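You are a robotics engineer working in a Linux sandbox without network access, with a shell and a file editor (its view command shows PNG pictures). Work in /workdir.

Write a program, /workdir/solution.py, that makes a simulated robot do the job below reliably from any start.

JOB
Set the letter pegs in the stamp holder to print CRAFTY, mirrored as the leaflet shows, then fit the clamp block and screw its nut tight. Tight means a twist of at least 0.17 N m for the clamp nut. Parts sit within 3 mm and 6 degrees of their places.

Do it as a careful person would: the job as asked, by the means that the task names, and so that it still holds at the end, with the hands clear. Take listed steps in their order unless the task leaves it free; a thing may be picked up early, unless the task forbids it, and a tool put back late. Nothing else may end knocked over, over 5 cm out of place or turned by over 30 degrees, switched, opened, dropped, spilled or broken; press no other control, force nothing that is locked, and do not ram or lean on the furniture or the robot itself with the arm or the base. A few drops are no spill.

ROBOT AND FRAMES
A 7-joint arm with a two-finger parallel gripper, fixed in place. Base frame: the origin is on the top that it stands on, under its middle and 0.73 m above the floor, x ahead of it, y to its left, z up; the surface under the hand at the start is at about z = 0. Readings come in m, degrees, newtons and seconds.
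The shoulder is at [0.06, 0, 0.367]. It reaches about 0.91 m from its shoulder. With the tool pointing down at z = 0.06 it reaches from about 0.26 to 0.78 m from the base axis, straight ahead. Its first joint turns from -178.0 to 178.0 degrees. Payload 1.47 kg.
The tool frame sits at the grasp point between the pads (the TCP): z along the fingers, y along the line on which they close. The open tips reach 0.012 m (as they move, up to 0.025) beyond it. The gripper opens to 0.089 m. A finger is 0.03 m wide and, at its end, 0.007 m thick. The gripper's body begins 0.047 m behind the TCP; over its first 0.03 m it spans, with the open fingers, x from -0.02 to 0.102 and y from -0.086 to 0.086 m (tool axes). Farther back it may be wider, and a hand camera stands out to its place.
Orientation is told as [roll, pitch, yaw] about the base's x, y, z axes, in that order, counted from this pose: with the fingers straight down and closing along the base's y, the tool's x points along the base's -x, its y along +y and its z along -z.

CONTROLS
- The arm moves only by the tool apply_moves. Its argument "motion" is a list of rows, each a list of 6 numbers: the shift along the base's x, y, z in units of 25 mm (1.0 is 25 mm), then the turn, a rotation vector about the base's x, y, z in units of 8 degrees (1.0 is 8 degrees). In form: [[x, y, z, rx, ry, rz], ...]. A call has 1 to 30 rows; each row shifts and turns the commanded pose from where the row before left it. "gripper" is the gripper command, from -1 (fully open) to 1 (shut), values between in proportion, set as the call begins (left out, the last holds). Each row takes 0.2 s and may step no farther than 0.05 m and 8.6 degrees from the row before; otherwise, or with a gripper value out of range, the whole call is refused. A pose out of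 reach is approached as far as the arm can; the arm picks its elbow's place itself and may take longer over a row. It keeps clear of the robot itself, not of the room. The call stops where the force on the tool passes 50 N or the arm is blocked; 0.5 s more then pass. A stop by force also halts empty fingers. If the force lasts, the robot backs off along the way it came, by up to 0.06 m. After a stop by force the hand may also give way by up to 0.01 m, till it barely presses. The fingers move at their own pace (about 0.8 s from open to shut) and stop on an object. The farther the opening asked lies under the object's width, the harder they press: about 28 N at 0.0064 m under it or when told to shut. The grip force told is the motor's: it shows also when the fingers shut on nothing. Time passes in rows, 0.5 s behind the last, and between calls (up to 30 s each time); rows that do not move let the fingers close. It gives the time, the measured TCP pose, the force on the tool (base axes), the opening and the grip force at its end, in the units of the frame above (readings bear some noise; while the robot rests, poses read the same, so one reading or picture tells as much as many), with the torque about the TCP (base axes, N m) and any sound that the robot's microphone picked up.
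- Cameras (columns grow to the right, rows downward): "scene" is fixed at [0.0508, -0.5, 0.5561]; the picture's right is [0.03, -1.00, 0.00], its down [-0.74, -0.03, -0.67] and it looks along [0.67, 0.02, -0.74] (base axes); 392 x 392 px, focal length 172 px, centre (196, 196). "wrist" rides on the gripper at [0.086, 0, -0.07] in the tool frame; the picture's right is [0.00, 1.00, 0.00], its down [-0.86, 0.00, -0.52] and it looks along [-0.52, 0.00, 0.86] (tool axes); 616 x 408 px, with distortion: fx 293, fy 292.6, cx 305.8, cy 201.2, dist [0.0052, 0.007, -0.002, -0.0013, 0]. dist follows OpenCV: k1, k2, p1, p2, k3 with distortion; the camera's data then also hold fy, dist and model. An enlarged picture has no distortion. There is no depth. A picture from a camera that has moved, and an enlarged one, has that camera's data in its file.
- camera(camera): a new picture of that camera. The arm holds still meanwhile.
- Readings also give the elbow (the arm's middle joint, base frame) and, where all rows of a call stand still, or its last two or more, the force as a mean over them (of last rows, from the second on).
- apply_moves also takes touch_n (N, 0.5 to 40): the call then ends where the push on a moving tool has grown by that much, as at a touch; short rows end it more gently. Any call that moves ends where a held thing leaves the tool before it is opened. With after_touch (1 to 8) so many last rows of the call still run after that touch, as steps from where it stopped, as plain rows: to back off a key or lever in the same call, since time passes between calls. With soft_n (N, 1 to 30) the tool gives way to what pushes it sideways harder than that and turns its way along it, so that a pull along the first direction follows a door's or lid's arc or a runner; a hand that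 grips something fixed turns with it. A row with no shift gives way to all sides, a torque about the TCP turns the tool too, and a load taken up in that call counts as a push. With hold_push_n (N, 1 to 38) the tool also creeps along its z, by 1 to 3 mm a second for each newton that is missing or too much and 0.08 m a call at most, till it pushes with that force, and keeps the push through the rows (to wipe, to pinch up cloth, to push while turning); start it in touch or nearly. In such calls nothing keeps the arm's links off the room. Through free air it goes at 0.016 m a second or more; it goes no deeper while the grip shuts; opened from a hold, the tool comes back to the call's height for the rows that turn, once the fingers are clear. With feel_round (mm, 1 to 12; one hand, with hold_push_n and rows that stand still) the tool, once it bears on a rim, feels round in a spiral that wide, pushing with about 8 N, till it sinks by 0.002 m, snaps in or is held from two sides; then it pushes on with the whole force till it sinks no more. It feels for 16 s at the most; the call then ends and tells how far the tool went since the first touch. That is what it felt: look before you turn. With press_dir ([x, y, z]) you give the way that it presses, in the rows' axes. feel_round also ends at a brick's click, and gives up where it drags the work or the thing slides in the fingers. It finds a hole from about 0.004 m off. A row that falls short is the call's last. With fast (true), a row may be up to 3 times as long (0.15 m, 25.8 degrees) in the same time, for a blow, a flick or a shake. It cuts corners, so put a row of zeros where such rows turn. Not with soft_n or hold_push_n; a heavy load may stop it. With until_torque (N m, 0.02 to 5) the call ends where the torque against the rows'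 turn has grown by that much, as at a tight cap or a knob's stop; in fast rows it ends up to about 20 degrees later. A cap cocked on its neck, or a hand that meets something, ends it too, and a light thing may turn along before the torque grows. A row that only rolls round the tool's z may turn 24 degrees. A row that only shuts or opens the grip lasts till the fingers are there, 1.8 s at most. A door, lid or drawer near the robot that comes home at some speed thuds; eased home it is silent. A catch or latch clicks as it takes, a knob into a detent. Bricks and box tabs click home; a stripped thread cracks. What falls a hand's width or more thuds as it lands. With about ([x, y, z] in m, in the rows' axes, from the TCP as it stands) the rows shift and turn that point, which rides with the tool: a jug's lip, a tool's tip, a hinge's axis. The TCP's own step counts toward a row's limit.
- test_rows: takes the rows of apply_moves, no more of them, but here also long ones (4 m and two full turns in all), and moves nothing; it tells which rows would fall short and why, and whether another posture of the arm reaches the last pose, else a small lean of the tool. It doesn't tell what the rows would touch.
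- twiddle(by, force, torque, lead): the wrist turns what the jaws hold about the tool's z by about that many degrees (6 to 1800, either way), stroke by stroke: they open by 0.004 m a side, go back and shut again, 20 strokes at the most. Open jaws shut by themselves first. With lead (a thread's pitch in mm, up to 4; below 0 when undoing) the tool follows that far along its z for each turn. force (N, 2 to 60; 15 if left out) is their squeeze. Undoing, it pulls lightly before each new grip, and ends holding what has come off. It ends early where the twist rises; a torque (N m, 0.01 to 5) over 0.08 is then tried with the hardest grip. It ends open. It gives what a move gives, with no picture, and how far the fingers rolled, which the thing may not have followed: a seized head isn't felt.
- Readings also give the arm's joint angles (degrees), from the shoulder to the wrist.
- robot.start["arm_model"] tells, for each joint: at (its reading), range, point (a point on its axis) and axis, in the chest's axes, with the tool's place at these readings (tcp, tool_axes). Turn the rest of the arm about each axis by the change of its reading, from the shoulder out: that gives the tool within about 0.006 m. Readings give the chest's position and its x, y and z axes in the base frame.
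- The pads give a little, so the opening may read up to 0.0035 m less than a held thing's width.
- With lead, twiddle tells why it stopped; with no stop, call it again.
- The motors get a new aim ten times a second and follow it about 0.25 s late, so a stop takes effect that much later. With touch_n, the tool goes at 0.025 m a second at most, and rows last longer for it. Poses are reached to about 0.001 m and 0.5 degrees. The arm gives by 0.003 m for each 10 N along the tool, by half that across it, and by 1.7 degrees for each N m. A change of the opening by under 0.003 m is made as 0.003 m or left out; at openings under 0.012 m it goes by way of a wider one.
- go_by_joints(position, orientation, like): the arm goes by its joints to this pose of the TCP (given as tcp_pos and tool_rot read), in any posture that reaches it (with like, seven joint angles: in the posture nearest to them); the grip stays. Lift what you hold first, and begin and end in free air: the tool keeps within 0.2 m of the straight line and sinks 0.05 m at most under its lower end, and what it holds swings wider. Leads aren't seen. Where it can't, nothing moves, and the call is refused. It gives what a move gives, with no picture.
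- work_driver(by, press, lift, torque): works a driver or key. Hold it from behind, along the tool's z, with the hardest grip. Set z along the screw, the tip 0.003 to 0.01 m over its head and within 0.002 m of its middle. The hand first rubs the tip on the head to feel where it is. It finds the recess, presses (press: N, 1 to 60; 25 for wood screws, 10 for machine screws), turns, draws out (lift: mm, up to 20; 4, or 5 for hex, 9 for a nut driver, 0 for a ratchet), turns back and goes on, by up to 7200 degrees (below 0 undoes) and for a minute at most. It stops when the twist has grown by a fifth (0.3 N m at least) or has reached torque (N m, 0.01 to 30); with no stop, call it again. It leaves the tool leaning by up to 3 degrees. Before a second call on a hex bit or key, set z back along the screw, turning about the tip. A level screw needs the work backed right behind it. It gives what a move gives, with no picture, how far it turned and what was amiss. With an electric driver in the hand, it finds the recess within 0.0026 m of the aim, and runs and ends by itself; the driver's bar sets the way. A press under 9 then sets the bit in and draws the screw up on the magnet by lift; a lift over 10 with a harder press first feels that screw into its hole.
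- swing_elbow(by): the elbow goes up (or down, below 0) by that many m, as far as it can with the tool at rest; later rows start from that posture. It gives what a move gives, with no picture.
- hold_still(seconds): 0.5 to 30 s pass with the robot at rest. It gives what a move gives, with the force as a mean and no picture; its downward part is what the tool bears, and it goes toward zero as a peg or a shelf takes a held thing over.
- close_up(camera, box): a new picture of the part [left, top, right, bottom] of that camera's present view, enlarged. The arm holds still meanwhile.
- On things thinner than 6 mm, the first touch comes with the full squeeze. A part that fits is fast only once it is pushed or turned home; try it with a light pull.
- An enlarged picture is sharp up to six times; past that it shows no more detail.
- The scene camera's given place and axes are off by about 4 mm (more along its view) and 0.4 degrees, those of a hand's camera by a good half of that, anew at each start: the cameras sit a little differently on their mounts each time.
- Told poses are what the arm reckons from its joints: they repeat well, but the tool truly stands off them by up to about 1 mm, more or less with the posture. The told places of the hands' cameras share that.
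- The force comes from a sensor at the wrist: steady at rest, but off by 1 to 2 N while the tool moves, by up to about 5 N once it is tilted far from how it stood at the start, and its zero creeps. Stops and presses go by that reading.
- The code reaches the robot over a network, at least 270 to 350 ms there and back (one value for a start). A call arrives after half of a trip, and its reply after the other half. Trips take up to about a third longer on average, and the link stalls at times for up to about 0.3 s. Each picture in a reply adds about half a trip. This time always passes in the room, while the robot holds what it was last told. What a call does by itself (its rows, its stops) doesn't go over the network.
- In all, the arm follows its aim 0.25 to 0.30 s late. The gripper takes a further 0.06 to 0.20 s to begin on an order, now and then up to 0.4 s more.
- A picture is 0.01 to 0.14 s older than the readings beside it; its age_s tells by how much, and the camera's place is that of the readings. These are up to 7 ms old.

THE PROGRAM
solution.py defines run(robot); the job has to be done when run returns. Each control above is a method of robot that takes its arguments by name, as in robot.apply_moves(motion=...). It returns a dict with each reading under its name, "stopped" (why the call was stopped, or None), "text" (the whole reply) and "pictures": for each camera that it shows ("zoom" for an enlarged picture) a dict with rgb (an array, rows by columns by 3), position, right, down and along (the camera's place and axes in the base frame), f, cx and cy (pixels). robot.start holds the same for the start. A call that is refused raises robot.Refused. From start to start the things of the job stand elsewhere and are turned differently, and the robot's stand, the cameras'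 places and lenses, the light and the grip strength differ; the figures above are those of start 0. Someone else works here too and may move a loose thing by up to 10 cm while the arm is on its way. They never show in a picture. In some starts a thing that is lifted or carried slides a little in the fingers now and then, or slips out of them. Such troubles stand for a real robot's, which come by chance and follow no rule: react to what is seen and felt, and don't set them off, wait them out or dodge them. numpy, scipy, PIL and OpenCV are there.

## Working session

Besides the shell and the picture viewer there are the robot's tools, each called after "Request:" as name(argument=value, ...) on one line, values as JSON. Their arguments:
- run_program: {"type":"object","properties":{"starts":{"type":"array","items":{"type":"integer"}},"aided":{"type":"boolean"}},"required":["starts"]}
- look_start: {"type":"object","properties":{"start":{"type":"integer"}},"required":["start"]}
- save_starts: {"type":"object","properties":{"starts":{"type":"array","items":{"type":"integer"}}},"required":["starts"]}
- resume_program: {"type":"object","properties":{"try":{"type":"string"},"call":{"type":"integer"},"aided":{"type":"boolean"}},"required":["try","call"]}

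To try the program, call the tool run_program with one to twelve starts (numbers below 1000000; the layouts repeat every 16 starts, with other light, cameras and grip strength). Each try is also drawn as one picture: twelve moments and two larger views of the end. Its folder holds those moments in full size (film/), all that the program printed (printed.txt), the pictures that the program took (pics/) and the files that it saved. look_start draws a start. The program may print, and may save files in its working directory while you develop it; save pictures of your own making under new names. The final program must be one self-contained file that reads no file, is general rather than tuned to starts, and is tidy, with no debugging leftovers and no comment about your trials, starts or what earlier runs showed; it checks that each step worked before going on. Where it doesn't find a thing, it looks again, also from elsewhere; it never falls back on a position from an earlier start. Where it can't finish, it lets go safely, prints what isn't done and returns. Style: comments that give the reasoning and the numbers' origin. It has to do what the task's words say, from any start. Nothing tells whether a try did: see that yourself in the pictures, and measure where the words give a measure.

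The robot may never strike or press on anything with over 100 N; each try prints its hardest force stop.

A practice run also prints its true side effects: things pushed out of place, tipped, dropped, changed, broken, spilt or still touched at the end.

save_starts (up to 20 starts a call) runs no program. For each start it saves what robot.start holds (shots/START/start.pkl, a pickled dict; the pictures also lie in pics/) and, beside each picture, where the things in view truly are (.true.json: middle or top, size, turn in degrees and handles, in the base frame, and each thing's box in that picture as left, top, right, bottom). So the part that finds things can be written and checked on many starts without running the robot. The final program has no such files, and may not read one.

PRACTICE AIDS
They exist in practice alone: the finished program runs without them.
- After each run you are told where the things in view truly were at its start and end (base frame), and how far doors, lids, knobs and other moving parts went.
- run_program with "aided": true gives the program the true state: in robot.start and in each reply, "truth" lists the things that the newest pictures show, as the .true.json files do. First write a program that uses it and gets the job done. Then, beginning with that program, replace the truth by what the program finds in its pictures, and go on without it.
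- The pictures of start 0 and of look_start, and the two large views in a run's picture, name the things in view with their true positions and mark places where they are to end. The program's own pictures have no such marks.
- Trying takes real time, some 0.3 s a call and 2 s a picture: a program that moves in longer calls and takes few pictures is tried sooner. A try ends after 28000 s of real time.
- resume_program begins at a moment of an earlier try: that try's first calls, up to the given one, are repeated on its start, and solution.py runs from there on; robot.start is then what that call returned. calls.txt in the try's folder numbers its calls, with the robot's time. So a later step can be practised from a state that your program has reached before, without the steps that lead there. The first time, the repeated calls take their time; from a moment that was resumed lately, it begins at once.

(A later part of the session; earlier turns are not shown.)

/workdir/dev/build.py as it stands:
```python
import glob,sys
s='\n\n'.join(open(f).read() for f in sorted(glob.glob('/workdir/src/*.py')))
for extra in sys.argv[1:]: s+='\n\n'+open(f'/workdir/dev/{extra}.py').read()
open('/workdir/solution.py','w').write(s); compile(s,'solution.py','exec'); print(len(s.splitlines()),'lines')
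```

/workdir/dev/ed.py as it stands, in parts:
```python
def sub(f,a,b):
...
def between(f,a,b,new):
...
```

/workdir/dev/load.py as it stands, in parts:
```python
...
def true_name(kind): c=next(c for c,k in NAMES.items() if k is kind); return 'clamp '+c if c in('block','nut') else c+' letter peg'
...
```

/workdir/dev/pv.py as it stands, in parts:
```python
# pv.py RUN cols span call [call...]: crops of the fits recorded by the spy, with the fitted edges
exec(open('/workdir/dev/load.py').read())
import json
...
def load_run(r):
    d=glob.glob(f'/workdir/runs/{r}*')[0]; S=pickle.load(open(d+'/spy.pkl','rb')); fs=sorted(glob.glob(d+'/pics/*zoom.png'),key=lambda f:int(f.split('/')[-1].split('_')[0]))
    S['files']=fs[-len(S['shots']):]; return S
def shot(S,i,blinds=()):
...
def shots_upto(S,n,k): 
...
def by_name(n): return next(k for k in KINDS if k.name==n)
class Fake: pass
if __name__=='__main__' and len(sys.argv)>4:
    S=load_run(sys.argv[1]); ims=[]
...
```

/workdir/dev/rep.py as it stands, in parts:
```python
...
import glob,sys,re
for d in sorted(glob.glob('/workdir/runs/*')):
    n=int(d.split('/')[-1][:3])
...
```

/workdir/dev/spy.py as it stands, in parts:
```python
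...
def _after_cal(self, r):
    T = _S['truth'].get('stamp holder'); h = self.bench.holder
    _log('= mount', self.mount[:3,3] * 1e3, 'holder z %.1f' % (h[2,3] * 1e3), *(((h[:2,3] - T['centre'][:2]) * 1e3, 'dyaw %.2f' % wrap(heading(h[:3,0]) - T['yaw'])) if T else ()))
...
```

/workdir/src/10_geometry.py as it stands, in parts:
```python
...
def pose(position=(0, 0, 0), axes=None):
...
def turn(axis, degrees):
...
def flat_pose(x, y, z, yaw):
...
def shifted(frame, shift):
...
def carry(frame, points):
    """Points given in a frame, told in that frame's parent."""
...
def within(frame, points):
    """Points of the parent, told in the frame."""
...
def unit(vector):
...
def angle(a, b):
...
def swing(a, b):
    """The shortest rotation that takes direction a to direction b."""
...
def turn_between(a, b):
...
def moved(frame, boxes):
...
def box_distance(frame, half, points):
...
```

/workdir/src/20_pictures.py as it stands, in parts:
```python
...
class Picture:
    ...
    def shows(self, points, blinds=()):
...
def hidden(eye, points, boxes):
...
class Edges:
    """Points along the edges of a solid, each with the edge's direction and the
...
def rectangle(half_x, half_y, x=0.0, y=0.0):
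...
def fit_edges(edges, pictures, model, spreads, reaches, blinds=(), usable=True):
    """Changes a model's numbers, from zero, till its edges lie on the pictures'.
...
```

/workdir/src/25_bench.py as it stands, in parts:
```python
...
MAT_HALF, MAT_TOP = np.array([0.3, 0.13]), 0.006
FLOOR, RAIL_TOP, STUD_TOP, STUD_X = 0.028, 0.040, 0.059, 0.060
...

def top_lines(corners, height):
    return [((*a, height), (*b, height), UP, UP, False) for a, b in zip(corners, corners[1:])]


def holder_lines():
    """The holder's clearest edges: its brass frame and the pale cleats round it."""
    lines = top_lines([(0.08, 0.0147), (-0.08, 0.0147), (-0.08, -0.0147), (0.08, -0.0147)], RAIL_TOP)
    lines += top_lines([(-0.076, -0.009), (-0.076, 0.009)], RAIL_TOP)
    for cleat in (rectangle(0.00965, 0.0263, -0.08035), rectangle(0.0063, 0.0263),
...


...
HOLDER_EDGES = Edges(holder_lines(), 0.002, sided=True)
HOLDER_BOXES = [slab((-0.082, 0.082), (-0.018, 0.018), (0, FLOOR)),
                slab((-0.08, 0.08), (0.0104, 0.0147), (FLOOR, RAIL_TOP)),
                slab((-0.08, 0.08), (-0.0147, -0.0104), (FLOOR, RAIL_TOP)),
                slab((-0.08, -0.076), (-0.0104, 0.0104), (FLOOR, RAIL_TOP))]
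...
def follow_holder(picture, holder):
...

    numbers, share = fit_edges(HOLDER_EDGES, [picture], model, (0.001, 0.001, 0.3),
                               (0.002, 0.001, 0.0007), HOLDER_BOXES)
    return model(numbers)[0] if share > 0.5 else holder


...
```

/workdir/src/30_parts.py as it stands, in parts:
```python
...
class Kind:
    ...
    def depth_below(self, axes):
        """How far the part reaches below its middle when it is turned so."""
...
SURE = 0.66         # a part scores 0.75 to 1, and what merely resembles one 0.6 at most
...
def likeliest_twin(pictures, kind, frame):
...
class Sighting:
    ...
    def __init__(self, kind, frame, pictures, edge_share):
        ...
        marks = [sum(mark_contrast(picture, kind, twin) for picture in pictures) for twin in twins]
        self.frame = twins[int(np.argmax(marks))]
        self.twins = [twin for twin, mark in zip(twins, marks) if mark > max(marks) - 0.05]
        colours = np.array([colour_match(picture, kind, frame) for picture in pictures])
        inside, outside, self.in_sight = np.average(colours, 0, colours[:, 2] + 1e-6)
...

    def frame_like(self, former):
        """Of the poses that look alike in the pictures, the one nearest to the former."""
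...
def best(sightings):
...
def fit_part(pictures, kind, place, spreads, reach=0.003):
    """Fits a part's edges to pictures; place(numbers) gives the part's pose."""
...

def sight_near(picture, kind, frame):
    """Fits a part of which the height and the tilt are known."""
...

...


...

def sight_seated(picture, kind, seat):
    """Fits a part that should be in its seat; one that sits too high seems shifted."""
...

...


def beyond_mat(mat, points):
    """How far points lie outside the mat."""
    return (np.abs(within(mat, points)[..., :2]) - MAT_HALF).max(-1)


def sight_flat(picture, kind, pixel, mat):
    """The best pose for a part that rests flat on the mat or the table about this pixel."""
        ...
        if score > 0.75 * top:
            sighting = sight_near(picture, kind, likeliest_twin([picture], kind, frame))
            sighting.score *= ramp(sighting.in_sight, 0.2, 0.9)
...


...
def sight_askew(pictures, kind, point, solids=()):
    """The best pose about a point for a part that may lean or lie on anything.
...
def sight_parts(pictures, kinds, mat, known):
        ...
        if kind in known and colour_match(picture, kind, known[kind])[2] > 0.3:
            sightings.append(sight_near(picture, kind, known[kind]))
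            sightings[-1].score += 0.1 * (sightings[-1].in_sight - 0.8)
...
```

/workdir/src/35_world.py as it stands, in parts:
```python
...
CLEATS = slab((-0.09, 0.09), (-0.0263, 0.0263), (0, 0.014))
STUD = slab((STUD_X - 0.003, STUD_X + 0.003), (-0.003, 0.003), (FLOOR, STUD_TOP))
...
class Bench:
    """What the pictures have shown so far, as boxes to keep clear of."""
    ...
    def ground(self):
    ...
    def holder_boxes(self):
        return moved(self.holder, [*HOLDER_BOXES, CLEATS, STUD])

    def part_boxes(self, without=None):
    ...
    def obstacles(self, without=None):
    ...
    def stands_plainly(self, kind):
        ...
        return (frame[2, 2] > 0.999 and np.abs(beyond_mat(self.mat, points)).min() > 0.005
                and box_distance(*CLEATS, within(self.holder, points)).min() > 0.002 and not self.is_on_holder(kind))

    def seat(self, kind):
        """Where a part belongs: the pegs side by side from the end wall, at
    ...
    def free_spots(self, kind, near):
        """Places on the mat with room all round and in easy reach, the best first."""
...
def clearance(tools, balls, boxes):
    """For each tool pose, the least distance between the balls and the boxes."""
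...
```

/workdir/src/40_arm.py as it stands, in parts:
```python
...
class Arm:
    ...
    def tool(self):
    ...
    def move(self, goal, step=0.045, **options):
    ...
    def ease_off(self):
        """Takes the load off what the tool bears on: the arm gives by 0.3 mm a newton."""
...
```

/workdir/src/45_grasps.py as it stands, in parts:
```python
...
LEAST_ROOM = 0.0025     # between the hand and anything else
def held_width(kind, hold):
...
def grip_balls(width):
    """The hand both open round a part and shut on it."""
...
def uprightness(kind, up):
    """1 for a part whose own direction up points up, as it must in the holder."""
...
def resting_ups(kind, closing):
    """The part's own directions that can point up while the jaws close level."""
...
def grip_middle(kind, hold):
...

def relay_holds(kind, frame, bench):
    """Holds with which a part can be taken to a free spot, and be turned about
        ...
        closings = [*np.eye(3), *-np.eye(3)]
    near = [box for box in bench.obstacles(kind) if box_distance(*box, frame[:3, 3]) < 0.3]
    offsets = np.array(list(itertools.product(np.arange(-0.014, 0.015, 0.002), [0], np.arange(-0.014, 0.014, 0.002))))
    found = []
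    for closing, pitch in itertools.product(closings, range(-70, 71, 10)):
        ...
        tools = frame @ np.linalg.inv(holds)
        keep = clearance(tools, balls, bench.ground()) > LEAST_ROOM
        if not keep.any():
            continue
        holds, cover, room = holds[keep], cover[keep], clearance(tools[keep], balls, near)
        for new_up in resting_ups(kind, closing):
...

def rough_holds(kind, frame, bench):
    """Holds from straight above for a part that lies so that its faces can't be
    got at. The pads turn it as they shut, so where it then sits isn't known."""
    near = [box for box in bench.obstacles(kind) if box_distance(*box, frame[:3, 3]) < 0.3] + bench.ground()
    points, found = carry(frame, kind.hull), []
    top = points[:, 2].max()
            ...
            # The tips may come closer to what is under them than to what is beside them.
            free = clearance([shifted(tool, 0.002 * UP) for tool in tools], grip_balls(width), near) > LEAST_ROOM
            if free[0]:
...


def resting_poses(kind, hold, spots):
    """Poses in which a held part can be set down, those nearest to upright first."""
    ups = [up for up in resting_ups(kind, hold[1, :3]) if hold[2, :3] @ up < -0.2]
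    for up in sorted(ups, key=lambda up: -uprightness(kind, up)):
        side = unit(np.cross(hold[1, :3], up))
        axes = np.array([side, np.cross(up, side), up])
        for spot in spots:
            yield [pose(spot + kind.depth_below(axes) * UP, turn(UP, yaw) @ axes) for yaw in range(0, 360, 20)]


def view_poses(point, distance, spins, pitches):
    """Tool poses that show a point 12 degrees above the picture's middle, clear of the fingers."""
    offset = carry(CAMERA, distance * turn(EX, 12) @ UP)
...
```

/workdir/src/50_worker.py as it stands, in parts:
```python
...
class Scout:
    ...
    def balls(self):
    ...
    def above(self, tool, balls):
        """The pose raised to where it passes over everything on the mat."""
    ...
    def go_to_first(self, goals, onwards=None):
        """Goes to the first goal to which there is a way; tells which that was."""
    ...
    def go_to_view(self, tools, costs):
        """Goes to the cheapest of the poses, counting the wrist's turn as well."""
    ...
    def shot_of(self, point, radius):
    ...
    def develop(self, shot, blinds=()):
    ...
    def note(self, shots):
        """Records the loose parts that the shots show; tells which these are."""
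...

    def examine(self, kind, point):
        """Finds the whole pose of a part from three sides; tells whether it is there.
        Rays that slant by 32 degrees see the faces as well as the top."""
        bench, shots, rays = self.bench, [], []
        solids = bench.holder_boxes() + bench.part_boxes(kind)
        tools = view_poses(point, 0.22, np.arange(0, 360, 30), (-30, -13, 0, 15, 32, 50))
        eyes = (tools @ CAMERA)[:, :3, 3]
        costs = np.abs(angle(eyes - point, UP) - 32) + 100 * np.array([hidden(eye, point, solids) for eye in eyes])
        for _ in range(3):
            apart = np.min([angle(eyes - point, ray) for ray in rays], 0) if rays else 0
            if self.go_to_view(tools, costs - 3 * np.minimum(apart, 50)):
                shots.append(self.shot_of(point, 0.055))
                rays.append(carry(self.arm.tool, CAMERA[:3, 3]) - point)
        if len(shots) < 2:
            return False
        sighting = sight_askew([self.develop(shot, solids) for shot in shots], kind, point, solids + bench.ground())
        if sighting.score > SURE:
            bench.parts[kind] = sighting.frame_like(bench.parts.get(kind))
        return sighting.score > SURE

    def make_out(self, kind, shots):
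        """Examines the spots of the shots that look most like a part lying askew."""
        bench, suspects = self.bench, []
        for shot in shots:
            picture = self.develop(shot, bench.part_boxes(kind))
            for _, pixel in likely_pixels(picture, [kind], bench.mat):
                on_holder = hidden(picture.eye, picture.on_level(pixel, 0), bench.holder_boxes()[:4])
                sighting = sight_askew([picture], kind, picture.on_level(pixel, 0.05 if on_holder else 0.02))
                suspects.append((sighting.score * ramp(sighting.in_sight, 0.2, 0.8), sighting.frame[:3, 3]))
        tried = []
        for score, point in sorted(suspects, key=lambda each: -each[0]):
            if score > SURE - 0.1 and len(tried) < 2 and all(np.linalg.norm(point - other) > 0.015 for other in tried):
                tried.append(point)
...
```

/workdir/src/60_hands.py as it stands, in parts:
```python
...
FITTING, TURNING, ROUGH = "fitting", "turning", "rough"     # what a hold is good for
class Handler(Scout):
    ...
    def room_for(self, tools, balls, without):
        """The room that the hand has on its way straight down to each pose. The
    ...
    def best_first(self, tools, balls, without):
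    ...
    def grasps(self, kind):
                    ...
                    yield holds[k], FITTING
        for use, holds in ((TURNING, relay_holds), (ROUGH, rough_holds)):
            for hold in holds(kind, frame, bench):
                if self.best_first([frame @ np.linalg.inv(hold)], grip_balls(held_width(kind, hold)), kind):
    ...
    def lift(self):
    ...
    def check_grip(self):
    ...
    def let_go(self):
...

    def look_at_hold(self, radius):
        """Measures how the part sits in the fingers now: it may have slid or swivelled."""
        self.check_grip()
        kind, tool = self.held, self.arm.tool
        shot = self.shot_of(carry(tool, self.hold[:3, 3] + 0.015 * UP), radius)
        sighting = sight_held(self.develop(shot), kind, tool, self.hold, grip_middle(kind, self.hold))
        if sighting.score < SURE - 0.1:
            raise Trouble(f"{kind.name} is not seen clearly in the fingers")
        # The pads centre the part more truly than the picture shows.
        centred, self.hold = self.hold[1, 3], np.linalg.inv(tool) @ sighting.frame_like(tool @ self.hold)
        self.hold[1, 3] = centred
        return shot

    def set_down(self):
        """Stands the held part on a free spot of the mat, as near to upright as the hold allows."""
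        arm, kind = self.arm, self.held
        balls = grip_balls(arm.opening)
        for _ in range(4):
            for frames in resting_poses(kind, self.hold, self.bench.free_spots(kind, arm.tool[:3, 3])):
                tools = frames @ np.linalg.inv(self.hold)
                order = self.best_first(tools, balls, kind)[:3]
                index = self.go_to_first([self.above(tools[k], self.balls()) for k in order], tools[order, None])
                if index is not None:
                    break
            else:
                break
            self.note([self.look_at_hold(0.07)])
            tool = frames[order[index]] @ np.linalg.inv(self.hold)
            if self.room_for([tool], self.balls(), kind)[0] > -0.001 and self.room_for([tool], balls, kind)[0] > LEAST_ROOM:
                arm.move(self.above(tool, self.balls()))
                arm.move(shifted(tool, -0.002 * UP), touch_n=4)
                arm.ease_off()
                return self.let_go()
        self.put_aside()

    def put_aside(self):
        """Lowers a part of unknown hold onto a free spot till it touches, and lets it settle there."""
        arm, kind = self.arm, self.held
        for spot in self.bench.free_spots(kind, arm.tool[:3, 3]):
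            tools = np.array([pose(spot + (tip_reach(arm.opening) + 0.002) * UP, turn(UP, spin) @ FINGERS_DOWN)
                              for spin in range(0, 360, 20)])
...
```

View /workdir/pics/show.png

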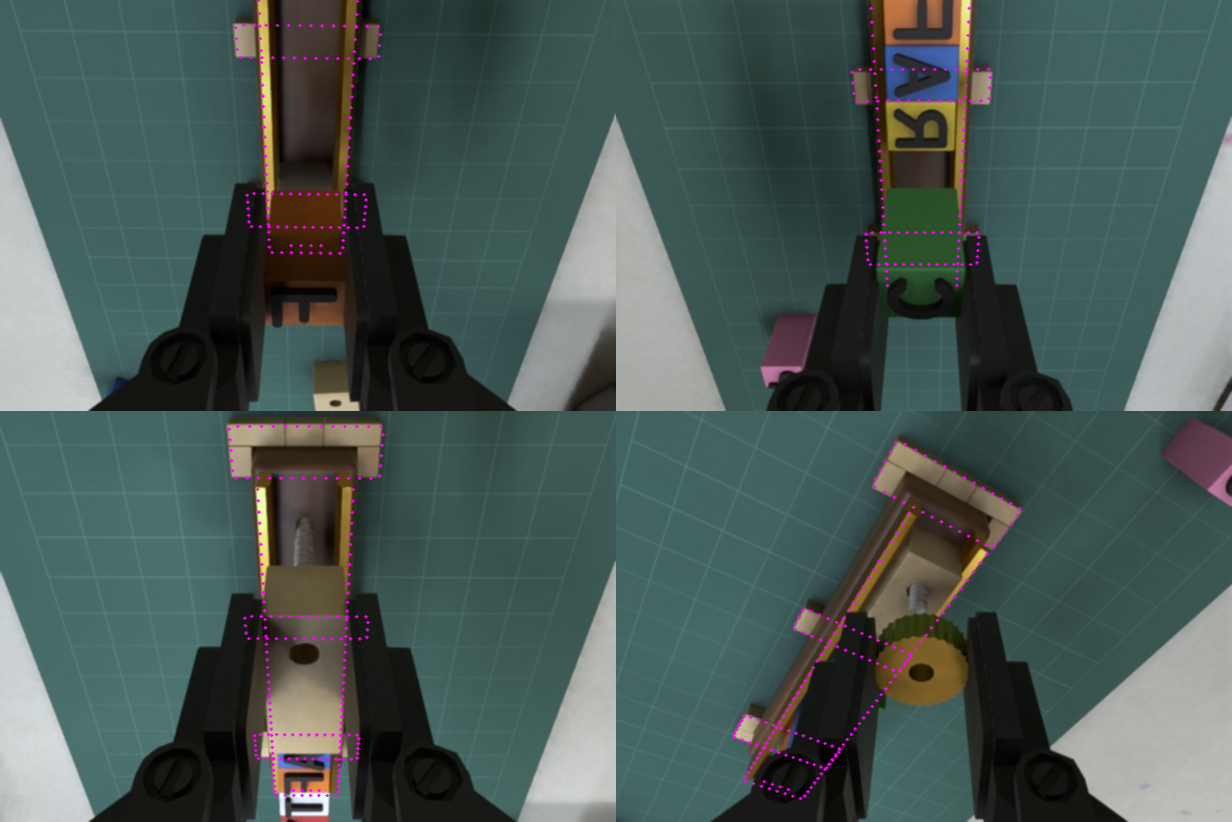

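```bash
cd /workdir; cat > dev/t_follow.py <<'E'
exec(open('/workdir/dev/pv.py').read().split("if __name__")[0])
def brass():
    lines = top_lines([(0.08, 0.0117),(0.08, 0.0147), (-0.08, 0.0147), (-0.08, -0.0147), (0.08, -0.0147),(0.08,-0.0117)], RAIL_TOP)
    lines += top_lines([(-0.076, -0.009), (-0.076, 0.009)], RAIL_TOP)
    return lines
def dense():
    return Edges(brass(),0.001,sided=True)
V={'all':HOLDER_EDGES,'brass':Edges(brass(),0.002,sided=True),'dense':dense()}
res={}
for run in ['016','017_start1','017_start2','017_start3','017_start4']:
    S=load_run(run); H0=None
    for st in S['state']:
        if st[0] not in('held','seated'): continue
        i=shots_upto(S,st[1],1)[0]; T=S['shots'][i]['truth'].get('stamp holder')
        if not T or T['centre'][2]>0.04 and 0: continue
        H=flat_pose(*T['centre'][:2],S['holder'][2,3],T['yaw'])
        if H0 is None: H0=H
        if gap(H,H0)>0.004: continue
        p=shot(S,i,st[4])
        if st[0]=='held':
            k=by_name(st[2]); p.blinds.append((st[-1],k.half+0.001))
            if np.abs(within(H,st[-1][:3,3])[1])>0.01: continue
            for kk in PEGS[:ORDER.index(k)]: p.blinds.append((H@pose((-0.068+0.016*PEGS.index(kk),0,FLOOR+.017)),kk.half))
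        else:
            k=by_name(st[2]); p.blinds.append((st[-1],k.half))
        row=[]
        for name,E in V.items():
            model=lambda n:(H0@flat_pose(n[0],n[1],0,n[2]),np.eye(4))
            n,share=fit_edges(E,[p],model,(0.002,0.001,0.3),(0.003,0.002,0.001,0.0007),HOLDER_BOXES)
            e=within(H,model(n)[0][:3,3])[:2]*1e3; row+=[*e,share]
        res.setdefault((st[0],st[2]),[]).append([*within(H0,H[:3,3])[:2]*1e3,*row])
for k,v in res.items():
    v=np.array(v); print(k,len(v),'\n  mean',v.mean(0),'\n  rms ',np.sqrt((v**2).mean(0)))
E
python dev/t_follow.py
```

```text
('held', 'peg Y') 6 
  mean [ 0.    0.    0.   -0.38  0.75  0.19 -0.38  0.78  0.18 -0.38  0.77] 
  rms  [0.   0.   0.33 0.83 0.82 0.36 0.83 0.85 0.33 0.83 0.85]
('seated', 'peg Y') 21 
  mean [-0.79  0.14  0.69 -0.46  0.82  0.66 -0.46  0.91  0.66 -0.47  0.91] 
  rms  [0.86 0.6  0.83 0.93 0.83 0.8  0.93 0.91 0.8  0.93 0.91]
('held', 'peg T') 5 
  mean [-0.94  0.26  0.8  -0.51  0.88  0.92 -0.5   0.94  0.92 -0.5   0.92] 
  rms  [0.95 0.71 0.83 0.71 0.88 0.92 0.7  0.94 0.92 0.71 0.92]
('seated', 'peg T') 21 
  mean [-0.79  0.14  0.72 -0.48  0.82  0.71 -0.49  0.91  0.68 -0.49  0.91] 
  rms  [0.86 0.6  0.83 0.95 0.82 0.82 0.96 0.91 0.79 0.96 0.92]
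('held', 'peg F') 6 
  mean [-0.95  0.38  0.96 -0.73  0.83  1.04 -0.73  0.89  1.04 -0.73  0.89] 
  rms  [0.96 0.76 1.07 1.05 0.84 1.11 1.04 0.9  1.11 1.04 0.9 ]
('seated', 'peg F') 20 
  mean [-0.78  0.14  0.72 -0.48  0.79  0.74 -0.49  0.89  0.72 -0.49  0.9 ] 
  rms  [0.85 0.61 0.84 1.02 0.79 0.85 1.03 0.89 0.83 1.03 0.9 ]
('held', 'peg A') 5 
  mean [-0.94  0.26  1.06 -0.56  0.85  0.25 -0.55  0.91  0.21 -0.55  0.91] 
  rms  [0.95 0.71 1.12 1.03 0.85 0.58 1.05 0.91 0.59 1.05 0.91]
('seated', 'peg A') 18 
  mean [-0.77  0.14  0.73 -0.43  0.8   0.81 -0.43  0.89  0.79 -0.43  0.89] 
  rms  [0.85 0.58 0.86 1.01 0.81 0.93 1.01 0.89 0.91 1.01 0.89]
('held', 'peg R') 5 
  mean [-0.94  0.26  0.99 -0.61  0.84  0.94 -0.61  0.89  0.94 -0.61  0.91] 
  rms  [0.95 0.71 1.06 1.05 0.84 0.95 1.06 0.89 0.95 1.07 0.91]
('seated', 'peg R') 17 
  mean [-0.75  0.15  0.69 -0.56  0.79  0.76 -0.57  0.86  0.74 -0.57  0.87] 
  rms  [0.84 0.59 0.84 1.01 0.79 0.88 1.01 0.87 0.86 1.01 0.87]
('held', 'peg C') 5 
  mean [-0.94  0.26  1.1  -0.56  0.83  0.94 -0.56  0.88  0.94 -0.57  0.88] 
  rms  [0.95 0.71 1.14 0.91 0.84 0.95 0.9  0.88 0.95 0.91 0.88]
('seated', 'peg C') 13 
  mean [-0.7   0.18  0.67 -0.57  0.79  0.7  -0.57  0.87  0.73 -0.57  0.87] 
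  rms  [0.81 0.59 0.83 1.03 0.8  0.85 1.01 0.87 0.9  1.02 0.88]
('held', 'clamp block') 6 
  mean [-0.78  0.22  1.03 -0.6   0.78  0.47 -0.59  0.88  0.45 -0.6   0.89] 
  rms  [0.87 0.65 1.12 0.96 0.78 0.81 0.94 0.89 0.83 0.96 0.89]
('seated', 'clamp block') 11 
  mean [-0.47  0.34  0.52 -0.44  0.78  0.28 -0.44  0.87  0.11 -0.44  0.87] 
  rms  [0.64 0.64 0.75 0.99 0.79 0.57 0.98 0.87 0.56 0.98 0.88]
('held', 'clamp nut') 6 
  mean [-0.28  0.45  0.71 -0.38  0.86  0.33 -0.37  0.99  0.32 -0.34  0.99] 
  rms  [0.5  0.65 0.93 0.71 0.87 0.82 0.66 0.99 0.85 0.66 0.99]
('seated', 'clamp nut') 5 
  mean [-0.34 -0.14  0.55  0.11  0.84  0.51  0.1   0.93  0.49  0.1   0.93] 
  rms  [0.55 0.32 0.71 0.63 0.84 0.71 0.63 0.93 0.66 0.63 0.93]
```

```bash
cd /workdir; cat > dev/t_end.py <<'E'
# true offsets of the parts from their seats at the last picture of each try
exec(open('/workdir/dev/load.py').read())
for d in sorted(glob.glob('/workdir/runs/*')):
    n=int(d.split('/')[-1][:3])
    if n<int(sys.argv[1]) or (len(sys.argv)>2 and n>int(sys.argv[2])): continue
    try: S=pickle.load(open(d+'/spy.pkl','rb'))
    except Exception: continue
    T={}
    for s in S['shots']: T.update(s['truth'])
    if 'stamp holder' not in T: continue
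    H=T['stamp holder']; b=Bench(flat_pose(*H['centre'][:2],0,H['yaw']))
    print(d.split('/')[-1],*[f"{k.name.split()[1][:2]}"+str(np.round(within(b.seat(k),T[true_name(k)]['centre'])*1e3-(0,0,1 if k in PEGS else -1.5*(k is NUT)),1)).replace('  ',' ') for k in ORDER])
E
python dev/t_end.py 16 17; ls runs/017_start4; cat runs/017_start4/printed.txt
```

```text
016_start0 Y[0. 1. 0.] T[0. 1. 0.] F[-0. 1. 0.] A[0. 0. 0.] R[-1. 0. 0.] C[-1. 0. 0.] bl[ 1. -0. 0.] nu[ 0. 0. -0.]
017_start1 Y[-90.5 -92.6 -26. ] T[-89.5 -86.8 -22. ] F[-72.6 -80.8 -22. ] A[1.6 4.2 4. ] R[1.4 4.4 4. ] C[1.2 4.6 4. ] bl[-0.2 2.4 4. ] nu[-0.6 8.8 9. ]
017_start2 Y[0. 1. 0.] T[-0. 1. 0.] F[-1. 1. 0.] A[-1. 1. 0.] R[-1. 1. 0.] C[-1. 0. 0.] bl[0. 0. 0.] nu[ 0. 0. -0.]
017_start3 Y[0.1 1.4 0. ] T[0.4 0.7 0. ] F[-0.1 0.7 0. ] A[0.2 1.4 0. ] R[-0.2 1.4 0. ] C[0. 0.7 0. ] bl[-0.3 0.  0. ] nu[ 0.1 0.7 -0. ]
017_start4 Y[0. 1. 0.] T[0. 1. 0.] F[0. 1. 0.] A[0. 0. 0.] R[0. 0. 0.] C[0. 0. 0.] bl[0. 0. 0.] nu[ 0. 0. -0.]
calls.txt
film
film.png
log.txt
pics
printed.txt
solution.py
spy.pkl
Setback: the way was cut short (stopped in row 17: the held thing left the tool; the commanded pose is now the measured one).
While freeing the hand: peg Y is not in the fingers.
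Setback: peg F is not in the fingers.
Setback: peg R is not in the fingers.
The stamp is set and its nut is tight.
t 816 cpu 35 calls 361
```

```bash
cd /workdir; grep -n "^def \|^class " runs/018_start16/solution.py | tail -8; tail -45 runs/018_start16/solution.py | cut -c1-220; grep -v "^ *[0-9.]* #[0-9]* *\(note\|=\)" runs/018_start16/log.txt | tail -30 | cut -c1-210
```

```text
2:def run(robot):
import numpy as np
def run(robot):
    Z=[0]*6
    def mv(rows,**k):
        return robot.apply_moves(motion=rows+[Z,Z],**k)
    r=mv([[0,0,-0.5,0,0,0]],touch_n=4); r=mv([],hold_push_n=6,feel_round=3); print(r['tcp_pos'],r['stopped'],r.get('the tool went since the first touch'))
    r=mv([],gripper=0.12)
    def down(r): return mv([[0,0,(0.0782-r['tcp_pos'][2])/0.025,0,0,0]])
    def tw(r,by,tq):
        r=down(r); r=robot.twiddle(by=by,lead=1.0,torque=tq); print('tw',tq,r['tcp_pos'],r['fingers rolled'],r['strokes'],str(r['stopped'])[:45],r.get('sound'),round(r['joint angles'][6])); return r
    for k in range(5):
        r=tw(r,720,.25)
        if r['stopped']: break
    r=tw(r,720,.25)
    def curve(r,step,n):
        r=mv([],gripper=1); out=[]; t0=r['ft_torque'][2]
        for k in range(n):
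            r=mv([[0,0,0,0,0,step/8]]); out.append(round(r['ft_torque'][2]-t0,3))
        print(step,out); return mv([],gripper=0.12)
    r=curve(r,1.5,14); r=curve(r,-2,16)
    r=tw(r,720,.25); r=tw(r,720,.25)
    for tq in (.35,.5,.7,1.0):
        r=tw(r,200,tq); print([l for l in r['text'].split('\n') if 'crack' in l or 'sound' in l or 'hear' in l])grep: runs/018_start16/log.txt: No such file or directory
```

```bash
cd /workdir; cat dev/ed.py; cat > /tmp/e1.py <<'E'
exec(open('/workdir/dev/ed.py').read())
between('25_bench.py','def holder_lines():','HOLDER_BOXES = ','''# The holder's clearest edges are those of its brass frame and of the pale cleats round it.
FRAME_LINES = (top_lines([(0.08, 0.0117), (0.08, 0.0147), (-0.08, 0.0147), (-0.08, -0.0147),
                          (0.08, -0.0147), (0.08, -0.0117)], RAIL_TOP)
               + top_lines([(-0.076, -0.009), (-0.076, 0.009)], RAIL_TOP))
CLEAT_LINES = [line for half, x in ((0.00965, -0.08035), (0.0063, 0), (0.00965, 0.08035))
               for line in top_lines(rectangle(half, 0.0263, x)[[0, 1, 2, 3, 0]], 0.014)]
MAT_EDGES = Edges(top_lines([-MAT_HALF, *rectangle(*MAT_HALF)[::-1]], MAT_TOP), 0.01, sided=True)
FRAME_EDGES = Edges(FRAME_LINES, 0.002, sided=True)
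HOLDER_EDGES = Edges(FRAME_LINES + CLEAT_LINES, 0.002, sided=True)
''')
sub('25_bench.py','''    numbers, share = fit_edges(HOLDER_EDGES, [picture], model, (0.001, 0.001, 0.3),
                               (0.002, 0.001, 0.0007), HOLDER_BOXES)''','''    numbers, share = fit_edges(FRAME_EDGES, [picture], model, (0.001, 0.001, 0.3),
                               (0.002, 0.001, 0.0007), HOLDER_BOXES)''')
sub('25_bench.py','''def top_lines(corners, height):
    return [((*a, height), (*b, height), UP, UP, False) for a, b in zip(corners, corners[1:])]
''','''def top_lines(corners, height):
    return [((*a, height), (*b, height), UP, UP, False) for a, b in zip(corners, corners[1:])]


def beyond_mat(mat, points):
    """How far points lie outside the mat."""
    return (np.abs(within(mat, points)[..., :2]) - MAT_HALF).max(-1)
''')
sub('30_parts.py','''def beyond_mat(mat, points):
    """How far points lie outside the mat."""
    return (np.abs(within(mat, points)[..., :2]) - MAT_HALF).max(-1)


''','')
sub('30_parts.py','''        self.frame = twins[int(np.argmax(marks))]
        self.twins = [twin for twin, mark in zip(twins, marks) if mark > max(marks) - 0.05]''','''        self.frame = twins[int(np.argmax(marks))]
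        # Shade and glare change the marks' contrast by up to 0.15.
        self.twins = [twins[k] for k in np.argsort(marks)[::-1] if marks[k] > max(marks) - 0.15]''')
between('30_parts.py','def sight_near(','def sight_seated(','''def sight_near(pictures, kind, frame):
    """Fits a part of which the height and the tilt are known."""
    def place(numbers):
        return pose(frame[:3, 3] + (*numbers[:2], 0), turn(UP, numbers[2]) @ frame[:3, :3])

    return fit_part(pictures, kind, place, (0.005, 0.005, 10))


def sight_held(picture, kind, tool, hold, pivot):
    """Between flat pads a part can only slide along them and swivel about the
    line of the jaws. One picture tells distance poorly, so the part is taken to
    slide the way that its weight pulls. Far-off poses are tried if the expected
    one doesn't fit, and have to fit clearly better."""
    down = unit(-tool[2, :3] * (1, 0, 1))

    def fit(slide, swivel, spread):
        def place(numbers):
            return (tool @ pose(pivot + (slide + numbers[0]) * down + numbers[1] * EY, turn(EY, swivel + numbers[2]))
                    @ pose(-pivot) @ hold)

        return fit_part([picture], kind, place, (spread, 0.0005, 1000 * spread))

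    expected = fit(0, 0, 0.002)
    if expected.score > 0.8:
        return expected
    other = best([fit(slide, swivel, 0.005) for slide in (0, 0.004, 0.008, 0.012) for swivel in (-30, -12, 0, 12, 30)])
    return other if other.score > max(expected.score + 0.06, SURE) else expected


''')
sub('30_parts.py','sighting = sight_near(picture, kind, likeliest_twin([picture], kind, frame))','sighting = sight_near([picture], kind, likeliest_twin([picture], kind, frame))')
sub('30_parts.py','sightings.append(sight_near(picture, kind, known[kind]))','sightings.append(sight_near([picture], kind, known[kind]))')
sub('30_parts.py','''def sight_flat(picture, kind, pixel, mat):''','''def laid_flat(kind, frame, mat):
    """The nearest pose in which a part rests flat on the mat or the table."""
    up = frame[2, :3]
    if kind.is_round and abs(up[2]) < 0.7:
        up = up * (1, 1, 0)
    else:
        up = up * (np.arange(3) == np.abs(up).argmax())
    axes = swing(frame[:3, :3] @ up, UP) @ frame[:3, :3]
    support = MAT_TOP * (beyond_mat(mat, frame[:3, 3]) < 0)
    return pose((*frame[:2, 3], support + kind.depth_below(axes)), axes)


def sight_flat(picture, kind, pixel, mat):''')

between('50_worker.py','    def examine(self, kind, point):','    def make_out(','''    def examine(self, kind, point):
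        """Finds the whole pose of a part from three sides; tells whether it is there.
        Rays that slant by 32 degrees see the faces as well as the top. Of a part
        known to lie on its side, the two ends are looked at first: they tell which way round it is."""
        bench, shots, rays = self.bench, [], []
        former = bench.parts.get(kind)
        ends = [] if former is None or abs(former[2, 2]) > 0.7 else [UP + side * former[:3, 2] for side in (-1, 1)]
        solids = bench.holder_boxes() + bench.part_boxes(kind)
        tools = view_poses(point, 0.22, np.arange(0, 360, 30), (-30, -13, 0, 15, 32, 50))
        eyes = (tools @ CAMERA)[:, :3, 3]
        blocked = 100 * np.array([hidden(eye, point, solids) for eye in eyes])
        for count in range(3):
            apart = np.min([angle(eyes - point, ray) for ray in rays], 0) if rays else 0
            costs = (3 * angle(eyes - point, ends[count]) if count < len(ends)
                     else np.abs(angle(eyes - point, UP) - 32) - 3 * np.minimum(apart, 50))
            if self.go_to_view(tools, costs + blocked):
                shots.append(self.shot_of(point, 0.055))
                rays.append(carry(self.arm.tool, CAMERA[:3, 3]) - point)
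        if len(shots) < 2:
            return False
        pictures = [self.develop(shot, solids) for shot in shots]
        sighting = sight_askew(pictures, kind, point, solids + bench.ground())
        if sighting.score < SURE:
            return False
        # What lies all but flat does lie flat, and then its height is known better than pictures tell it.
        flat = laid_flat(kind, sighting.frame, bench.mat)
        if gap(flat, sighting.frame) < 0.0025 and np.linalg.norm(turn_between(flat, sighting.frame)) < 4:
            sighting = sight_near(pictures, kind, flat)
        bench.parts[kind] = sighting.frame_like(former)
        return True

''')
sub('35_world.py','return moved(self.holder, [*HOLDER_BOXES, CLEATS, STUD])','return moved(self.holder, [*HOLDER_BOXES, STUD]) + moved(self.mat, [CLEATS])')
sub('35_world.py','within(self.holder, points)).min() > 0.002','within(self.mat, points)).min() > 0.002')
E
python /tmp/e1.py && python dev/build.py
```

```text
def sub(f,a,b):
    f='/workdir/'+(f if '/' in f else 'src/'+f); s=open(f).read(); assert s.count(a)==1,(f,a,s.count(a)); open(f,'w').write(s.replace(a,b))
def between(f,a,b,new):
    f='/workdir/'+(f if '/' in f else 'src/'+f); s=open(f).read(); assert s.count(a)==1,(a,s.count(a)); i=s.index(a); j=s.index(b,i) if b else len(s); open(f,'w').write(s[:i]+new+s[j:])
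1781 lines
```

```bash
cd /workdir; cat > /tmp/e2.py <<'E'
exec(open('/workdir/dev/ed.py').read())
sub('45_grasps.py','def relay_holds(kind, frame, bench):','def relay_holds(kind, frame, ground, near):')
sub('45_grasps.py','''    near = [box for box in bench.obstacles(kind) if box_distance(*box, frame[:3, 3]) < 0.3]
    offsets''','''    offsets''')
sub('45_grasps.py','keep = clearance(tools, balls, bench.ground()) > LEAST_ROOM','keep = clearance(tools, balls, ground) > LEAST_ROOM')
sub('45_grasps.py','clearance(tools[keep], balls, near)','clearance(tools[keep], balls, near or ground)')
sub('45_grasps.py','def rough_holds(kind, frame, bench):','def rough_holds(kind, frame, ground, near):')
sub('45_grasps.py','''    near = [box for box in bench.obstacles(kind) if box_distance(*box, frame[:3, 3]) < 0.3] + bench.ground()
''','')
sub('45_grasps.py','grip_balls(width), near) > LEAST_ROOM','grip_balls(width), ground + near) > LEAST_ROOM')
sub('60_hands.py','''        for use, holds in ((TURNING, relay_holds), (ROUGH, rough_holds)):
            for hold in holds(kind, frame, bench):''','''        near = [box for box in bench.obstacles(kind) if box_distance(*box, frame[:3, 3]) < 0.3]
        for use, holds in ((TURNING, relay_holds), (ROUGH, rough_holds)):
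            for hold in holds(kind, frame, bench.ground(), near):''')
between('60_hands.py','    def look_at_hold(self, radius):','    def put_aside(','''    def look_at_hold(self, radius):
        """Checks how the part sits in the fingers now: it may have slid or swivelled.
        Gives the shot, and whether it shows the part clearly."""
        self.check_grip()
        kind, tool = self.held, self.arm.tool
        frame = tool @ self.hold
        shot = self.shot_of(frame[:3, 3], radius)
        sighting = sight_held(self.develop(shot), kind, tool, self.hold, grip_middle(kind, self.hold))
        seen, is_clear = sighting.frame_like(frame), sighting.score > SURE - 0.1
        # Changes under 1.5 mm and 2.5 degrees are within this picture's error.
        if is_clear and (gap(seen, frame) > 0.0015 or np.linalg.norm(turn_between(frame, seen)) > 2.5):
            # The pads centre the part more truly than the picture shows.
            centred, self.hold = self.hold[1, 3], np.linalg.inv(tool) @ seen
            self.hold[1, 3] = centred
        return shot, is_clear

    def lets_go_on(self, kind, frames):
        """Which of a part's resting poses, all on one face, let the hand turn it further."""
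        holds = [] if frames[0][2, 2] > 0.9 else relay_holds(kind, frames[0], self.bench.ground(), [])[:6]
        good = np.zeros(len(frames), bool)
        for hold in holds:
            good[self.best_first(frames @ np.linalg.inv(hold), grip_balls(held_width(kind, hold)), kind)] = True
        return good

    def bring_over_spot(self):
        """Takes the held part over a free spot; gives the pose in which it is to rest there."""
        kind = self.held
        for frames in resting_poses(kind, self.hold, self.bench.free_spots(kind, self.arm.tool[:3, 3])):
            tools = np.concatenate(frames) @ np.linalg.inv(self.hold)
            onward = np.concatenate([self.lets_go_on(kind, each) for each in frames])
            order = sorted(self.best_first(tools, grip_balls(self.arm.opening), kind), key=lambda k: not onward[k])[:8]
            index = self.go_to_first([self.above(tools[k], self.balls()) for k in order], tools[order, None])
            if index is not None:
                return np.concatenate(frames)[order[index]]
        return None

    def set_down(self):
        """Stands the held part on a free spot of the mat, as near to upright as the hold allows."""
        arm, bench, kind = self.arm, self.bench, self.held
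        for _ in range(3):
            frame = self.bring_over_spot()
            if frame is None:
                break
            self.note([self.look_at_hold(0.07)[0]])
            tool = frame @ np.linalg.inv(self.hold)
            if self.room_for([tool], np.vstack([self.balls(), grip_balls(arm.opening)]), kind)[0] > 0:
                arm.move(self.above(tool, self.balls()))
                arm.move(shifted(tool, -0.002 * UP), touch_n=4)
                self.check_grip()
                if gap(arm.tool, tool) < 0.005:
                    arm.ease_off()
                    self.let_go()
                    bench.parts[kind] = laid_flat(kind, bench.parts[kind], bench.mat)
                    return
                self.lift()
        self.put_aside()

''')
between('45_grasps.py','def resting_poses(','def view_poses(','''def resting_poses(kind, hold, spots):
    """For each face on which a held part can be set down, its poses by spot and
    yaw; the face that leaves it nearest to upright comes first."""
    ups = [up for up in resting_ups(kind, hold[1, :3]) if hold[2, :3] @ up < -0.2]
    for up in sorted(ups, key=lambda up: -uprightness(kind, up)):
        side = unit(np.cross(hold[1, :3], up))
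        axes = np.array([side, np.cross(up, side), up])
        yield np.array([pose(spot + kind.depth_below(axes) * UP, turn(UP, yaw) @ axes)
                        for spot in spots for yaw in range(0, 360, 20)])


''')
sub('60_hands.py','''            tools = np.concatenate(frames) @ np.linalg.inv(self.hold)
            onward = np.concatenate([self.lets_go_on(kind, each) for each in frames])
''','''            tools, onward = frames @ np.linalg.inv(self.hold), self.lets_go_on(kind, frames)
''')
sub('60_hands.py','return np.concatenate(frames)[order[index]]','return frames[order[index]]')
E
python /tmp/e2.py && python dev/build.py; sed -n 1,30p dev/t_plan.py
```

```text
1802 lines
exec(open('/workdir/dev/load.py').read())
C=pickle.load(open('/workdir/data/calib.pkl','rb'))
class R:
    def __init__(s,n): s.start=pickle.load(open(f'/workdir/shots/{n}/start.pkl','rb'))
for n in map(int,sys.argv[1:]) if len(sys.argv)>1 else range(16):
    d=data(n); h,mount,g=C[n]; mat=h.copy(); mat[2,3]=0
    T=d['truth']['stamp leaflet']; B=Bench(mat); B.holder=h; B.leaflet=flat_pose(*T['centre'][:2],0,T['yaw'])@pose((0,-.1,0))
    for p in d['pics']:
        if 'peg' in p['tag'] or 'clamp' in p['tag']:
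            k=kind_of(p['tag']); s=sight_parts([Picture(p,mount,g)],[k],mat)[k]; B.parts[k]=s.frame_like(None)
    W=Fitter(R(n)); W.bench=B
    for k in [*PEGS,BLOCK,NUT]:
        t=time.time(); frame=B.parts[k]
        for hold,direct in W.grasps(k):
            tool=frame@np.linalg.inv(hold); balls=grip_balls(held_width(k,hold))
            if W.reachable([W.above(tool,balls)])[0][0]: break
        else: print(n,k.name,'NONE',frame[:3,3],within(mat,frame[:3,3]),frame[2,:3]); continue
        room=W.room_for([tool],balls,k)[0]
        if not direct or room<0.005:
            line=f'{n} {k.name} {"direct" if direct else "relay"} up {frame[2,2]:.2f} r {np.hypot(*frame[:2,3]):.2f} room {room*1e3:.1f} w {held_width(k,hold)*1e3:.0f} pitch {np.degrees(np.arcsin(tool[2,0])):.0f} cover {pad_cover(k,hold[None])[0]:.2f}'
            if not direct:
                for frames in resting_poses(k,hold,B.free_spots(k,frame[:3,3])):
                    tools=[f@np.linalg.inv(hold) for f in frames]; o=W.best_first(tools,balls,k)
                    if o: line+=f' -> up {frames[0][2,2]:.1f} pitch {np.degrees(np.arcsin(tools[0][2,0])):.0f} n {len(o)}'; break
                else: line+=' NO PUT'
            print(line,'%.1fs'%(time.time()-t))
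        B.parts[k]=B.seat(k)
```

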